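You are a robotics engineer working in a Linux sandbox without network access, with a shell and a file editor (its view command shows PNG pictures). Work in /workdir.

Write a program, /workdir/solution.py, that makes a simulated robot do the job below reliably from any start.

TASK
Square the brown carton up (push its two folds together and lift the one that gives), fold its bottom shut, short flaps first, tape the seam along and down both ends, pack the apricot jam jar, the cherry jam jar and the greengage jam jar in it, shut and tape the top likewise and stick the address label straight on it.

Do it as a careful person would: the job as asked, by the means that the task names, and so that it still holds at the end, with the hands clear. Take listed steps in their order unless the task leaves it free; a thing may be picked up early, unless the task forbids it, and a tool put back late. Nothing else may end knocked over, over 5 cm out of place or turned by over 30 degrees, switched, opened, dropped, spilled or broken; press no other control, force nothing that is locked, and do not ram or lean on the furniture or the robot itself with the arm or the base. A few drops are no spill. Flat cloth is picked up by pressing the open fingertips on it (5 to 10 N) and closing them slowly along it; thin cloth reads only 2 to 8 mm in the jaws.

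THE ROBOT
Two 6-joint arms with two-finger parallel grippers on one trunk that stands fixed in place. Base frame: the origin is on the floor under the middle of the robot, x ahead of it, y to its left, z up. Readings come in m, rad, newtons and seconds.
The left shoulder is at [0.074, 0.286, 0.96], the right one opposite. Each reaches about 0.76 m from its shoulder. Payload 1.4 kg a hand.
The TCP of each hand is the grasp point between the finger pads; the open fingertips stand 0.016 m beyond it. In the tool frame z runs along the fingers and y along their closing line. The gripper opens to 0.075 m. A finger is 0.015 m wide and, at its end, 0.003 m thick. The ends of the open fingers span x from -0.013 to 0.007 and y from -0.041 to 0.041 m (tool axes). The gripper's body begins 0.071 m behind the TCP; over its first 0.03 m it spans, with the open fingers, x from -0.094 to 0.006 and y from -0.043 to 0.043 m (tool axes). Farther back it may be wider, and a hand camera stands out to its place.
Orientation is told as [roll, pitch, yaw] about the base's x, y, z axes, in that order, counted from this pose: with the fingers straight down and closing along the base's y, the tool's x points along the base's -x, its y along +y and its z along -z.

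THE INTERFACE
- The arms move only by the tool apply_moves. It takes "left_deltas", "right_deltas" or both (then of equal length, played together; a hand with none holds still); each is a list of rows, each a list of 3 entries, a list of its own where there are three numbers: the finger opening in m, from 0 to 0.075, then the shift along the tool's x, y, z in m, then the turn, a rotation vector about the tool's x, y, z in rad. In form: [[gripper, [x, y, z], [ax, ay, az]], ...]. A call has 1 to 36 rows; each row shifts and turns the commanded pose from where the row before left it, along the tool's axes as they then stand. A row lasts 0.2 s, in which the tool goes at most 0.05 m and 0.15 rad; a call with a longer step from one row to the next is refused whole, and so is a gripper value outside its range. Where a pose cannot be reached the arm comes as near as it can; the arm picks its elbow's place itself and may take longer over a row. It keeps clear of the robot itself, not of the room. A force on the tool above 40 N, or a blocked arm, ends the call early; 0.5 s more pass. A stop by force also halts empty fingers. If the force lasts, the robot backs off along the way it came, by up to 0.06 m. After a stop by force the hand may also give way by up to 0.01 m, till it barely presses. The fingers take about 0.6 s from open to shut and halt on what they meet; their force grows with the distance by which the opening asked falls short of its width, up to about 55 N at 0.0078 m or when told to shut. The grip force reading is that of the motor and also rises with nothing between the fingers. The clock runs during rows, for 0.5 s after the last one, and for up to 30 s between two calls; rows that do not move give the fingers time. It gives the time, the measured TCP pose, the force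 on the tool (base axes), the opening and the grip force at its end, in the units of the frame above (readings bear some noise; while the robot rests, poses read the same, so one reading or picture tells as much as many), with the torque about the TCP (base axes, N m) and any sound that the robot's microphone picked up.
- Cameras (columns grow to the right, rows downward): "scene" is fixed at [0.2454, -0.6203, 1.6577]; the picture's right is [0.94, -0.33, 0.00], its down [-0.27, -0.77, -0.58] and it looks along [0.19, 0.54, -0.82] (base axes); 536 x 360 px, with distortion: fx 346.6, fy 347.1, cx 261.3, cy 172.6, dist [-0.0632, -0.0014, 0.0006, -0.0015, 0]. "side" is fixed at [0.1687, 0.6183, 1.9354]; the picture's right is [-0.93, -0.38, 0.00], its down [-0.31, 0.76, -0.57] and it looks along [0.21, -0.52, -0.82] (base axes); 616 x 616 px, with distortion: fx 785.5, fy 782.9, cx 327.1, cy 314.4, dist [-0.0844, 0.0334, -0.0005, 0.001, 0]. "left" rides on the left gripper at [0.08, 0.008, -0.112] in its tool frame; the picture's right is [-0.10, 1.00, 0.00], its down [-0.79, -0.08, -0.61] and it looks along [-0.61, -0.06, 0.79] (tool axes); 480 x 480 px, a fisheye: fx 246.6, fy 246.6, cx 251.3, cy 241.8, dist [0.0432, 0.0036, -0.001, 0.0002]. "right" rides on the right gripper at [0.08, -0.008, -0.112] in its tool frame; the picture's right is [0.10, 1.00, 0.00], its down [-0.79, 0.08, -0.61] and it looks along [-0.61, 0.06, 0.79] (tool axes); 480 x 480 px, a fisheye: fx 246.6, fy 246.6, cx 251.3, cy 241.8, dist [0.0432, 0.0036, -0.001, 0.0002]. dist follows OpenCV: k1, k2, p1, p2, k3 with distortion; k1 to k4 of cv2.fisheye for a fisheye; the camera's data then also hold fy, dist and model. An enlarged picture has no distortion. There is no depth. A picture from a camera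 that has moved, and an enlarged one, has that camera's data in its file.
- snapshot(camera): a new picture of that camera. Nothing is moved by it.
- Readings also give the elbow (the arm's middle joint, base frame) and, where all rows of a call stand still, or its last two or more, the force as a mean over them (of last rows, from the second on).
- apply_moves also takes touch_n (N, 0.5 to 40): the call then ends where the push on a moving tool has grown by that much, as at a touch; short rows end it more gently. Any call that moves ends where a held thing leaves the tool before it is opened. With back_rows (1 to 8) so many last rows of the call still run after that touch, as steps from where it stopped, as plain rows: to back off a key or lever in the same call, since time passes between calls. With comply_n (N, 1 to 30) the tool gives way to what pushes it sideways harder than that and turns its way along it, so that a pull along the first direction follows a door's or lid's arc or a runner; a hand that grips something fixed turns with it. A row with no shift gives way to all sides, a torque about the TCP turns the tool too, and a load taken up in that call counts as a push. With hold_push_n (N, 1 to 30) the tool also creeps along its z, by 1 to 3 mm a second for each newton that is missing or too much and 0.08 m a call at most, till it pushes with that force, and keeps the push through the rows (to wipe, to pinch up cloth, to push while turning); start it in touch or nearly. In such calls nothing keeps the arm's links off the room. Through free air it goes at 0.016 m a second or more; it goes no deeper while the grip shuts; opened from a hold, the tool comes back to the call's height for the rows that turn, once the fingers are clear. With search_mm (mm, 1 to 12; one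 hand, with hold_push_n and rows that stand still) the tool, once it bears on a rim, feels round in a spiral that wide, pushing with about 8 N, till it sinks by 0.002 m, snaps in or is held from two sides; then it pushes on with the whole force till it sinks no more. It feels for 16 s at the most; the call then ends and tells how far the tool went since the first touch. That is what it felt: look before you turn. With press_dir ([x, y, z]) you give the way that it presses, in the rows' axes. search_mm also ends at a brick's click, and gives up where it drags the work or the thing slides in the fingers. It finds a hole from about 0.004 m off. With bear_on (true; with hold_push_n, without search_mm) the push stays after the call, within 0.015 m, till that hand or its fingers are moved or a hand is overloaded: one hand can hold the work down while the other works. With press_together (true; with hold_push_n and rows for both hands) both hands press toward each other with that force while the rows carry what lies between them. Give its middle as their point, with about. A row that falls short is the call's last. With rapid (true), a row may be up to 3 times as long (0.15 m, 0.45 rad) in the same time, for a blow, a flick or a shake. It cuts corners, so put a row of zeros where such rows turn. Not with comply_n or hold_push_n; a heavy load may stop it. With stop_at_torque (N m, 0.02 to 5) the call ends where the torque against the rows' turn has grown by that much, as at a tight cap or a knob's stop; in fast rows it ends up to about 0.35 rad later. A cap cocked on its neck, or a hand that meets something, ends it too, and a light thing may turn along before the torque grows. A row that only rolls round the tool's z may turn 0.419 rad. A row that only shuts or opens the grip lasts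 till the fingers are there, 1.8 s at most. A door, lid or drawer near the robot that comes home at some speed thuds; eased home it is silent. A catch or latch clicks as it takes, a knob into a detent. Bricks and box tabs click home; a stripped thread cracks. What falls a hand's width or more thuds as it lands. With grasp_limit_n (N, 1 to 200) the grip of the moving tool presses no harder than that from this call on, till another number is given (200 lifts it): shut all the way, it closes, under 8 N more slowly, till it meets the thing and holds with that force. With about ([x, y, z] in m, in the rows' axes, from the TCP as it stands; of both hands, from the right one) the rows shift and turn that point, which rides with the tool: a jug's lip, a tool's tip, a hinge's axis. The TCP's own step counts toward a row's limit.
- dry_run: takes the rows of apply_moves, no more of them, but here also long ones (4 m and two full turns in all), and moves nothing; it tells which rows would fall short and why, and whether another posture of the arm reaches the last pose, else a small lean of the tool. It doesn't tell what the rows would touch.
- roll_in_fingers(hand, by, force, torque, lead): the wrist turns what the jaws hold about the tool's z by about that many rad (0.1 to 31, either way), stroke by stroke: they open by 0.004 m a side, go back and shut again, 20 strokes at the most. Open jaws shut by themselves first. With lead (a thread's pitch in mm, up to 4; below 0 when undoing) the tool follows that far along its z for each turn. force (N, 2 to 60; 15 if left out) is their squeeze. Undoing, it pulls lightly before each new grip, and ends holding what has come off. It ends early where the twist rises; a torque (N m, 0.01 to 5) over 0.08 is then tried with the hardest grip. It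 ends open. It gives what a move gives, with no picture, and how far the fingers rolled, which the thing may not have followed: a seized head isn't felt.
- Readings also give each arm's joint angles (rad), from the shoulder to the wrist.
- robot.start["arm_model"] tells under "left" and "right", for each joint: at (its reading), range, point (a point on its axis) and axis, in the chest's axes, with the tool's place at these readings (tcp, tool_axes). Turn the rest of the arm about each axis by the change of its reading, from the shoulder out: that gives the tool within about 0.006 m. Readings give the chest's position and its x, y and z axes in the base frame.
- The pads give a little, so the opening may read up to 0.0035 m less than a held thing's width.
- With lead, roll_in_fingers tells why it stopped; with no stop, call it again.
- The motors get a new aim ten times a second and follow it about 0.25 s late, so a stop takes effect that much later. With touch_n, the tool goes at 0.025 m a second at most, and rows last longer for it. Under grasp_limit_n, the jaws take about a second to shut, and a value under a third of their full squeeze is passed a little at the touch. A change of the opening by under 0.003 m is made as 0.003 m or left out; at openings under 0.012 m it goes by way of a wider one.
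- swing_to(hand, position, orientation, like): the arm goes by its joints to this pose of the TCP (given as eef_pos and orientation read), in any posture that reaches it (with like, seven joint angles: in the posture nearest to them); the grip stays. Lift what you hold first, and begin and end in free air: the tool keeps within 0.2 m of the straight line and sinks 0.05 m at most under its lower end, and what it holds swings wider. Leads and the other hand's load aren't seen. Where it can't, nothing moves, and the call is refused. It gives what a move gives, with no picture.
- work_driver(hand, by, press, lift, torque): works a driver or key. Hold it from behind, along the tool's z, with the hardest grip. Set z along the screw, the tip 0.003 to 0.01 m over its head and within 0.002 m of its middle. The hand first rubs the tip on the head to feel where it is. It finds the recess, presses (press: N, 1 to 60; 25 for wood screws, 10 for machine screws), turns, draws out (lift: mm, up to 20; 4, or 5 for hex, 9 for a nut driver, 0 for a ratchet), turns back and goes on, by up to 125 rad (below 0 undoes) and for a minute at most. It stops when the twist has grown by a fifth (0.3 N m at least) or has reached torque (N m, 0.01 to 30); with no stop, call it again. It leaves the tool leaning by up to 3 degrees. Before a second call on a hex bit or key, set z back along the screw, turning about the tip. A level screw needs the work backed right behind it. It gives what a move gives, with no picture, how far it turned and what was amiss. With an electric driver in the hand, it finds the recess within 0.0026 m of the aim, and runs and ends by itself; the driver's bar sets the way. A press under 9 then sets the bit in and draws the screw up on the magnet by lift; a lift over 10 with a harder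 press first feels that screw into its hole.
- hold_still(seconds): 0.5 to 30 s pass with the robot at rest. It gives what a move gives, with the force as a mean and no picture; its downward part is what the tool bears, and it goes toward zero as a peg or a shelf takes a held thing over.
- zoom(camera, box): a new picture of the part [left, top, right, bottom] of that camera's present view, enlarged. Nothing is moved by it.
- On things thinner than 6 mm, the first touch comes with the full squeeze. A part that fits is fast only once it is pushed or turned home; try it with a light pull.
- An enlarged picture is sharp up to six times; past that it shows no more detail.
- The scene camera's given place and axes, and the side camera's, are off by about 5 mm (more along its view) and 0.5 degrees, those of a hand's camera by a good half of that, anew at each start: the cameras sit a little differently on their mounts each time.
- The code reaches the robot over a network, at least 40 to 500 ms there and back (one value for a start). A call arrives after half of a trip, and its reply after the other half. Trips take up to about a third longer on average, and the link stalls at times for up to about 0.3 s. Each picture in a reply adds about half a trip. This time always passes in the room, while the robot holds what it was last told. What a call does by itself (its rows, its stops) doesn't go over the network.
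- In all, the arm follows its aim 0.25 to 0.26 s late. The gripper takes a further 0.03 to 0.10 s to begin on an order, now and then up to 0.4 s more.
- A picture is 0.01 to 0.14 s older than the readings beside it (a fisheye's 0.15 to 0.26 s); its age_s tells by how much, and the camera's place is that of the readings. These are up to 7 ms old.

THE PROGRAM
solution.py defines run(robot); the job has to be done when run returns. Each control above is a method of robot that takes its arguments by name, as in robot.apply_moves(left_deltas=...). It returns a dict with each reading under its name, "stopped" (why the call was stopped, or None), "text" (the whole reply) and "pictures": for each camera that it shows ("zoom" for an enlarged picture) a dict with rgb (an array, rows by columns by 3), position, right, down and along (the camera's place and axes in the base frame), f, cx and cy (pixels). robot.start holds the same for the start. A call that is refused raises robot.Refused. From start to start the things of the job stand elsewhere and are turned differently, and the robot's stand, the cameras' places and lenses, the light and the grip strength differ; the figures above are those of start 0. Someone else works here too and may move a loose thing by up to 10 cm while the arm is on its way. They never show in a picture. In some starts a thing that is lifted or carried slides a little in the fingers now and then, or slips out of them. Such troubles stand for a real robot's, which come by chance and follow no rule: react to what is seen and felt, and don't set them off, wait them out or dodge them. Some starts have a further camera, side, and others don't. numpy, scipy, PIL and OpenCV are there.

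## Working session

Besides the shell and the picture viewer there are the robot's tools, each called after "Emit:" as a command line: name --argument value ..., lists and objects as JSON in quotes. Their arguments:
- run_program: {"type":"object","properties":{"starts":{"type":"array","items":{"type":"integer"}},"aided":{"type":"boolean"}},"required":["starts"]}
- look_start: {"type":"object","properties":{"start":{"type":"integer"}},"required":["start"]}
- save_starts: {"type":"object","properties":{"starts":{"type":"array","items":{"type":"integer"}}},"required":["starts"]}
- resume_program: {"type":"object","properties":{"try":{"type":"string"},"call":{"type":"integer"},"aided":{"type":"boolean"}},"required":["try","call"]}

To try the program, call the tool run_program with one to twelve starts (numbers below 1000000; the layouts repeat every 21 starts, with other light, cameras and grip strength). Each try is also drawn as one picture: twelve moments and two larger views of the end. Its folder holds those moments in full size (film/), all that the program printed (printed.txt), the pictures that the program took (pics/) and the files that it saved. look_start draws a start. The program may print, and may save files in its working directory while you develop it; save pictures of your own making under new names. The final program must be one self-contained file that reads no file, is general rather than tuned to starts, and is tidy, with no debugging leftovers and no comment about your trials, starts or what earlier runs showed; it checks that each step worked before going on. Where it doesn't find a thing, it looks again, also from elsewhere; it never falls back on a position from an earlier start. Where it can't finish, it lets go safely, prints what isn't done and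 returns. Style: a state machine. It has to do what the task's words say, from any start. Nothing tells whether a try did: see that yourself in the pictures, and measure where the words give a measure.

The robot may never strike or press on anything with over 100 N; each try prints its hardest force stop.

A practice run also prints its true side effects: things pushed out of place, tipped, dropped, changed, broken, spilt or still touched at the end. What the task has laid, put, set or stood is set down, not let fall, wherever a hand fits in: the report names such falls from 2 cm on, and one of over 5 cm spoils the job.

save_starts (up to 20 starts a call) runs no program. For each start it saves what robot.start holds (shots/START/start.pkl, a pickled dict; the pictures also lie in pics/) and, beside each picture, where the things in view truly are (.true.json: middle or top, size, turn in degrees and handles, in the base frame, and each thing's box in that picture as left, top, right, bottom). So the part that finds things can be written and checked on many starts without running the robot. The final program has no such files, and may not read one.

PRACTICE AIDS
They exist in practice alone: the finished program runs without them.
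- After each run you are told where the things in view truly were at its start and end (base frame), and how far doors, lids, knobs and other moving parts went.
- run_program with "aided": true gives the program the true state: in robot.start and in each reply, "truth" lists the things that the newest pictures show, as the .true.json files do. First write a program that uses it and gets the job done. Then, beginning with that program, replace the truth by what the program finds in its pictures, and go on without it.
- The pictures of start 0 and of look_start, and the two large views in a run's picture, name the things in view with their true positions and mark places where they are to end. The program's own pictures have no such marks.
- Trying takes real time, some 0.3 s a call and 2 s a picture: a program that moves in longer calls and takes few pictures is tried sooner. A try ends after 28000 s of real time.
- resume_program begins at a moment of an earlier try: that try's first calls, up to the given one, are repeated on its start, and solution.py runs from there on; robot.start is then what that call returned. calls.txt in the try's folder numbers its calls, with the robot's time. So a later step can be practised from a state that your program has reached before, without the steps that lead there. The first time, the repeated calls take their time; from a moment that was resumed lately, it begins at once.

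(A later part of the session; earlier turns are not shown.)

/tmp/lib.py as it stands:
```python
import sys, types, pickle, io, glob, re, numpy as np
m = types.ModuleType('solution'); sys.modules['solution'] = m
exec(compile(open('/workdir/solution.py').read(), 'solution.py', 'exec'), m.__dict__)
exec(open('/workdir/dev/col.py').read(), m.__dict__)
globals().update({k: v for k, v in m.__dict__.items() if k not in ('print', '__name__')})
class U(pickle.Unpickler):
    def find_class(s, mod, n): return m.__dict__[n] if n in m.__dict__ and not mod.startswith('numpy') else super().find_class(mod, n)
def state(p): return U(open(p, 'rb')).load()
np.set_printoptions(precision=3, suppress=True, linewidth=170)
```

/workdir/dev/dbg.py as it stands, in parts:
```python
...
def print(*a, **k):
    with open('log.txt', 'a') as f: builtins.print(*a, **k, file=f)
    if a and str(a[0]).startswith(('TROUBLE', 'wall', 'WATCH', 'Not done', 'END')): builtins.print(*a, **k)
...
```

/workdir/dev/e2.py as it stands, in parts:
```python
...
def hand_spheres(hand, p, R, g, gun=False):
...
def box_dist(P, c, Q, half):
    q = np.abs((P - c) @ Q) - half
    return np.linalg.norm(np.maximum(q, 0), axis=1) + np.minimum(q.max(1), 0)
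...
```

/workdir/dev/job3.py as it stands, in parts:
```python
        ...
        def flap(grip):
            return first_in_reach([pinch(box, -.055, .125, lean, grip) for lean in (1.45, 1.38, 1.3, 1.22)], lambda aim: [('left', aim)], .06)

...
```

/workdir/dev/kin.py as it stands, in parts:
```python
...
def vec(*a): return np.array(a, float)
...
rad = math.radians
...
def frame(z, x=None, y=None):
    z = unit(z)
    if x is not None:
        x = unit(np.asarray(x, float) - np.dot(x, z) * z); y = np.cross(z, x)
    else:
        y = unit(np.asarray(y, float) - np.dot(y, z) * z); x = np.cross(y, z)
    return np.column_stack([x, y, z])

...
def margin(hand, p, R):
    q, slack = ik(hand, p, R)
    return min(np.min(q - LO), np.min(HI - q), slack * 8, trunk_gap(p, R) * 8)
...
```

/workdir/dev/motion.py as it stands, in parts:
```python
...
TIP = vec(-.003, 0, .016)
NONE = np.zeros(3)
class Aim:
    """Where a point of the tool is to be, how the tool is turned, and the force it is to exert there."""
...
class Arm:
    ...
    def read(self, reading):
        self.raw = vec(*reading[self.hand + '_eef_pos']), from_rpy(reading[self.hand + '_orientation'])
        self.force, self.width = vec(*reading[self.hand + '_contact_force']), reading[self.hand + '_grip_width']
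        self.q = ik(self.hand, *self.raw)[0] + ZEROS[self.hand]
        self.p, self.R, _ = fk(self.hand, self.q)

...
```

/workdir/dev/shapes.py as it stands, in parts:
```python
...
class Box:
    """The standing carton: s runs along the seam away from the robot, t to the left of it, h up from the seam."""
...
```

```bash
cd /workdir; cat > /tmp/e.py <<'E'
exec(open('/tmp/lib.py').read())
def corner(box, side, angle, lean, back=0, s=.077, sg=-1, u=.044):
    hinge, up, _ = box.flap(side, angle)
    R = frame(box.e * math.sin(lean) - up * math.cos(lean), x=sg * up)
    return Aim(hinge - box.e * s + up * u - R[:, 2] * back, R, 0, NONE, TIP)
box = Box((.45, 0), rad(-30), .174)
def gap(side, angle, lean, other, oa, grip=0.003, s=.077, u=.044):
    a = corner(box, side, angle, lean, s=s, u=u)
    n, P, r = hand_spheres('left', a.tcp, a.R, grip, False)
    hinge, up, out = box.flap(other, oa)
    Q = np.column_stack([box.e, up, out])
    d = box_dist(P, hinge + up * .038, Q, vec(.105, .038, .0015)) - r
    i = d.argmin(); loc = Q.T @ (P[i] - hinge)
    return '%4.0f%s' % (d.min() * 1e3, n[i][0] + ('^' if loc[2] > 0 else 'v'))
for s, u in (.077,.044), (.085,.044), (.085,.036), (.077,.034):
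    print('s', s, 'u', u)
    for ang in 60, 66, 72:
        print(ang, ' '.join(gap(RIGHT, ang, L, LEFT, 52, s=s, u=u) for L in np.arange(.8, 1.35, .05)))
print('margins x=+up')
for seam in .174, .1:
  for c, yaw in ((.45, -.01), -30), ((.465, .055), -26):
    b = Box(c, rad(yaw), seam)
    for side, ang in (RIGHT, 0), (RIGHT, 36), (RIGHT, 72):
        print(seam, c, yaw, side, ang, ' '.join('%5.2f' % min(margin('left', a.tcp, a.R) for a in (corner(b, side, ang, L, sg=1),)) for L in np.arange(.3, 1.35, .1)))
E
OMP_NUM_THREADS=1 timeout 200 python3 /tmp/e.py; grep -h -A3 -B3 'would meet' runs/094_start{2,4,7,15,16}/log.txt | cut -c1-200 | head -70
```

```text
s 0.077 u 0.044
60   -9fv   -7f^   -9f^   -8f^   -5f^   -1fv    2fv    5fv    8fv   11fv   14fv
66  -11fv  -10fv   -8fv   -6fv   -3fv    0fv    3f^    6f^    9f^   12f^   15fv
72  -12fv  -10fv   -9f^   -8f^   -6f^   -4f^   -0f^    4f^    8fv   11fv   14fv
s 0.085 u 0.044
60   -6f^   -6f^   -3f^   -0fv    2fv    5fv    8fv   11fv   14fv   17fv   20fv
66  -10fv   -6fv   -3fv    1fv    4fv    6fv    9fv   12fv   15fv   18fv   21fv
72   -7f^   -6f^   -4f^   -3f^    0f^    4f^    8f^   11fv   14fv   17fv   20fv
s 0.085 u 0.036
60   -9fv   -6fv   -2fv    1fv    5fv    7f^   10f^   13f^   16f^   20f^   23f^
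66   -6fv   -2f^   -3f^   -2f^    1f^    4f^    8f^   12f^   16f^   19fv   23fv
72  -10f^  -10f^  -10f^   -5f^   -1fv    3fv    8fv   12fv   16f^   20f^   23f^
s 0.077 u 0.034
60   -9f^  -10f^   -6f^   -3fv   -1fv   -0f^    2f^    5f^    8f^   11f^   15f^
66  -10fv   -9fv   -5fv   -6f^   -7f^   -4f^   -0f^    4f^    8fv   12fv   16fv
72  -11f^  -12f^  -13f^  -12fv   -9fv   -4fv    0fv    4fv    8f^   11f^   15f^
margins x=+up
0.174 (0.45, -0.01) -30 (0, -1) 0 -0.66 -0.66 -0.66 -0.66 -0.67 -0.69 -0.72 -0.76 -0.80 -0.85 -0.91
0.174 (0.45, -0.01) -30 (0, -1) 36 -0.77 -0.69 -0.62 -0.55 -0.49 -0.44 -0.40 -0.38 -0.36 -0.36 -0.37
0.174 (0.45, -0.01) -30 (0, -1) 72 -0.65 -0.38 -0.20 -0.07  0.02  0.08  0.13  0.12  0.02 -0.05 -0.12
0.174 (0.465, 0.055) -26 (0, -1) 0 -0.72 -0.71 -0.71 -0.72 -0.73 -0.74 -0.76 -0.79 -0.83 -0.88 -0.93
0.174 (0.465, 0.055) -26 (0, -1) 36 -0.88 -0.79 -0.71 -0.63 -0.56 -0.50 -0.46 -0.42 -0.39 -0.38 -0.38
0.174 (0.465, 0.055) -26 (0, -1) 72 -0.96 -0.62 -0.36 -0.17 -0.05  0.04  0.10  0.06 -0.06 -0.16 -0.24
0.1 (0.45, -0.01) -30 (0, -1) 0 -0.66 -0.66 -0.66 -0.66 -0.67 -0.69 -0.72 -0.76 -0.80 -0.85 -0.91
0.1 (0.45, -0.01) -30 (0, -1) 36 -0.77 -0.69 -0.62 -0.55 -0.49 -0.44 -0.40 -0.38 -0.36 -0.36 -0.37
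0.1 (0.45, -0.01) -30 (0, -1) 72 -0.65 -0.38 -0.20 -0.07  0.02 -0.05 -0.19 -0.29 -0.37 -0.42 -0.46
0.1 (0.465, 0.055) -26 (0, -1) 0 -0.72 -0.71 -0.71 -0.72 -0.73 -0.74 -0.76 -0.79 -0.83 -0.88 -0.93
0.1 (0.465, 0.055) -26 (0, -1) 36 -0.88 -0.79 -0.71 -0.63 -0.56 -0.50 -0.46 -0.42 -0.39 -0.38 -0.38
0.1 (0.465, 0.055) -26 (0, -1) 72 -0.96 -0.62 -0.36 -0.17 -0.05 -0.10 -0.28 -0.41 -0.51 -0.58 -0.62
    bbf=90 btf=90 bw=93 ftf=-3 lbf=90 ltf=90 lw=87 rbf=90 rtf=90 rw=87 None None tilt 90
== fold_right call 379 t=665.2
  see [383] carton lss 0.025 score 0.30 (0.469 -0.007) yaw -28.6 skew -0.03 [90, 90, 90, -2] | err 6 -4 yaw 1.4 skew -0.08 true 90 90 90 -3 0.5s
!! [387] None ['left hand out of reach, approached as far as the arm can: row 1 (row 1: the arm would meet the other arm; short by 0.008 m and 0.017 rad)']
shut l p [ 0.336 -0.025  0.908] err [-30.  16.  26.] deg [ 0.3 -0.5  0.5] F [-1.5  1.4 -0.6] w 0.0 m 0.43
    bbf=90 btf=90 bw=93 ftf=-3 lbf=90 ltf=90 lw=87 rtf=90 rw=87 None None tilt 90
== fold_right call 390 t=677.6
  see [394] carton lss 0.025 score 0.35 (0.471 -0.006) yaw -28.8 skew -0.04 [90, 90, 90, -3] | err 8 -2 yaw 1.2 skew -0.08 true 90 90 90 -3 0.5s
!! [398] None ['left hand out of reach, approached as far as the arm can: row 2 (row 2: the arm would meet the other arm; short by 0.013 m and 0.0 rad)']
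shut l p [ 0.343 -0.025  0.903] err [-25.  14.  21.] deg [-0.6 -0.5 -0.3] F [-3.2  2.   0.6] w 0.0022 m 0.45
    bbf=90 btf=90 bw=93 ftf=-4 lbf=90 ltf=90 lw=87 rtf=90 rw=87 None None tilt 90
36 l p [0.354 0.017 0.895] err [-27.  32.  21.] deg [ 1.5 -3.   0.6] F [ 4.8 -5.1  2.4] w 0.0024 m 0.53
--
    bbf=90 btf=1 bw=93 fbf=-1 ftf=1 lbf=90 lw=87 rbf=90 rtf=1 rw=87 [0.464, 0.006, 0.906] -21.0 tilt 90
== fold_right call 114 t=213.4
  see [118] carton lss 0.025 score 0.31 (0.452 0.001) yaw -20.8 skew 0.05 [90, 90, 90, -1] | err -15 -5 yaw 0.2 skew 0.01 true 90 90 90 -1 0.5s
!! [120] None ['left hand out of reach, approached as far as the arm can: row 1 (row 1: the arm would meet the other arm; short by 0.013 m and 0.035 rad)']
!! [122] None ['left hand out of reach, approached as far as the arm can: row 2 (row 2: the arm would meet the other arm; short by 0.01 m and 0.0 rad)']
shut l p [ 0.325 -0.033  0.958] err [-24.   9.   2.] deg [ 1.7 -0.1  0.5] F [-3.   3.7  0.1] w 0.0023 m 0.59
    bbf=90 btf=1 bw=92 fbf=-4 ftf=1 lbf=90 lw=88 rbf=90 rtf=1 rw=88 [0.464, 0.006, 0.906] -21.0 tilt 90
36 l p [ 0.33  -0.009  0.951] err [-29.   8.   3.] deg [ 1.8 -0.1 -0.4] F [ 3.  -3.2  3.3] w 0.0024 m 0.54
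--
    btf=90 bw=92 fbf=90 ftf=-4 ltf=90 lw=88 rtf=90 rw=88 None None tilt 90
== fold_right call 391 t=663.4
  see [395] carton lss 0.025 score 0.34 (0.452 0.018) yaw -25.0 skew -0.03 [90, 90, 90, -4] | err -16 -3 yaw 1.0 skew -0.07 true 90 90 90 -4 0.5s
!! [399] None ['left hand out of reach, approached as far as the arm can: row 2 (row 2: the arm would meet the other arm; short by 0.015 m and 0.0 rad)']
shut l p [ 0.322 -0.012  0.905] err [-28.  10.  23.] deg [ 0.1  0.3 -0.4] F [-2.9  2.5  1. ] w 0.0019 m 0.30
    btf=90 bw=92 ftf=-7 ltf=90 lw=88 rtf=90 rw=88 None None tilt 90
!! [401] stopped in row 9 (left hand): the held thing left the tool; the commanded pose is now the measured one []
--
  see [121] carton lss 0.025 score 0.27 (0.434 0.015) yaw -16.6 skew -0.01 [90, 90, 90, -1] | err -2 -2 yaw -0.6 skew -0.06 true 90 90 90 -1 0.5s
  see [121] carton lss 0.025 score 0.27 (0.434 0.015) yaw -16.6 skew -0.01 [90, 90, 90, -1] | err -2 -2 yaw -0.6 skew -0.06 true 90 90 90 -1 0.5s
  see [121] carton lss 0.12 score 0.27 (0.435 0.015) yaw -16.6 skew -0.02 [90, 90, 90, -1] | err -2 -2 yaw -0.6 skew -0.06 true 90 90 90 -1 1.7s
!! [124] None ['left hand out of reach, approached as far as the arm can: row 3 (row 3: the arm would meet the other arm; short by 0.009 m and 0.0 rad)']
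shut l p [ 0.326 -0.034  0.959] err [-14.   4.   3.] deg [0.4 0.5 0.4] F [-1.9  2.   0.4] w 0.0025 m 0.50
    bbf=90 btf=0 bw=93 fbf=-2 ftf=0 lbf=90 lw=87 rbf=90 rtf=1 rw=87 [0.434, 0.016, 0.906] -16.0 tilt 90
36 l p [ 0.332 -0.007  0.95 ] err [-15.   6.   3.] deg [ 1.9  0.3 -0.3] F [ 2.7 -2.5  3.5] w 0.0025 m 0.48
--
    btf=90 bw=92 fbf=90 ftf=-15 lbf=90 ltf=90 lw=88 rtf=90 rw=88 None None tilt 90
== fold_right call 364 t=721.8
  see [368] carton lss 0.025 score 0.32 (0.445 0.029) yaw -32.4 skew -0.03 [90, 90, 90, -15] | err -2 5 yaw 1.6 skew -0.06 true 90 90 90 -15 0.5s
!! [372] None ['left hand out of reach, approached as far as the arm can: row 4 (row 4: the arm would meet the other arm; short by 0.007 m and 0.0 rad)']
shut l p [ 0.33  -0.004  0.884] err [-4.  2.  4.] deg [ 1.  -0.3 -0.1] F [-3.9  4.5  1.9] w 0.0024 m 0.25
    btf=90 bw=92 fbf=90 ftf=-16 lbf=90 ltf=90 lw=88 rtf=90 rw=88 None None tilt 90
36 l p [0.349 0.028 0.876] err [-6.  2.  2.] deg [ 0.9 -0.2 -0.4] F [-0.6  3.9  9.2] w 0.0024 m 0.37
--
    bbf=90 btf=2 bw=93 fbf=-1 ftf=0 lbf=90 lw=87 rbf=90 rtf=1 rw=87 [0.447, 0.001, 0.906] -17.0 tilt 90
== fold_right call 115 t=227.0
  see [119] carton lss 0.025 score 0.29 (0.443 0.003) yaw -17.1 skew 0.04 [90, 90, 90, -1] | err -8 2 yaw -0.1 skew -0.00 true 90 90 90 -1 0.5s
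!! [123] None ['left hand out of reach, approached as far as the arm can: row 3 (row 3: the arm would meet the other arm; short by 0.014 m and 0.0 rad)']
shut l p [ 0.327 -0.041  0.963] err [-16.   7.   7.] deg [ 0.4 -0.1 -0.1] F [-1.6  2.6 -0.6] w 0.0023 m 0.51
    bbf=90 btf=2 bw=93 fbf=-1 ftf=-0 lbf=90 lw=87 rbf=90 rtf=1 rw=87 [0.448, 0.002, 0.906] -17.0 tilt 90
36 l p [ 0.334 -0.013  0.953] err [-17.  10.   6.] deg [ 1.7 -0.1 -0. ] F [ 3.  -2.1  4.6] w 0.0023 m 0.50
--
  see [368] carton lss 0.025 score 0.25 (0.448 -0.032) yaw -32.0 skew -0.02 [90, 90, 90, -1] | err -9 1 yaw -0.0 skew -0.06 true 88 82 34 -1 0.5s
  see [368] carton lss 0.025 score 0.25 (0.448 -0.032) yaw -32.0 skew -0.02 [90, 90, 90, -1] | err -9 1 yaw -0.0 skew -0.06 true 88 82 34 -1 0.5s
  see [368] carton lss 0.12 score 0.25 (0.448 -0.032) yaw -32.0 skew -0.03 [90, 90, 90, -1] | err -8 0 yaw -0.0 skew -0.07 true 88 82 34 -1 1.6s
!! [372] None ['left hand out of reach, approached as far as the arm can: row 2 (row 2: the arm would meet the other arm; short by 0.007 m and 0.0 rad)']
shut l p [ 0.324 -0.047  0.9  ] err [-19.  11.  18.] deg [ 0.  -0.1 -0.5] F [-2.1  1.6 -0.9] w 0.0023 m 0.31
    btf=34 bw=92 ftf=-2 lbf=90 ltf=82 lw=88 rbf=90 rtf=88 rw=88 None None tilt 90
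!! [374] stopped in row 11 (left hand): the held thing left the tool; the commanded pose is now the measured one []
--
  see [382] carton lss 0.025 score 0.27 (0.446 -0.034) yaw -31.6 skew -0.02 [90, 90, 90, -2] | err -8 1 yaw 0.4 skew -0.05 true 87 82 30 -1 0.5s
  see [382] carton lss 0.025 score 0.27 (0.446 -0.034) yaw -31.6 skew -0.02 [90, 90, 90, -2] | err -8 1 yaw 0.4 skew -0.05 true 87 82 30 -1 0.5s
  see [382] carton lss 0.12 score 0.26 (0.446 -0.034) yaw -31.8 skew -0.02 [90, 90, 90, -2] | err -8 1 yaw 0.2 skew -0.05 true 87 82 30 -1 1.5s
!! [385] None ['left hand out of reach, approached as far as the arm can: row 2 (row 2: the arm would meet the other arm; short by 0.011 m and 0.0 rad)']
shut l p [ 0.319 -0.048  0.903] err [-22.  13.  21.] deg [-0.  -0.2  0.1] F [-0.7  1.1 -0.3] w 0.0 m 0.29
    btf=30 bw=92 ftf=-1 lbf=90 ltf=82 lw=88 rtf=87 rw=88 [0.447, -0.048, 0.748] 149.0 tilt 90
== fold_right call 388 t=716.2
  see [392] carton lss 0.025 score 0.24 (0.436 -0.048) yaw -30.6 skew -0.03 [90, 90, 90, -2] | err -8 2 yaw 0.4 skew -0.06 true 87 82 30 -2 0.6s
```

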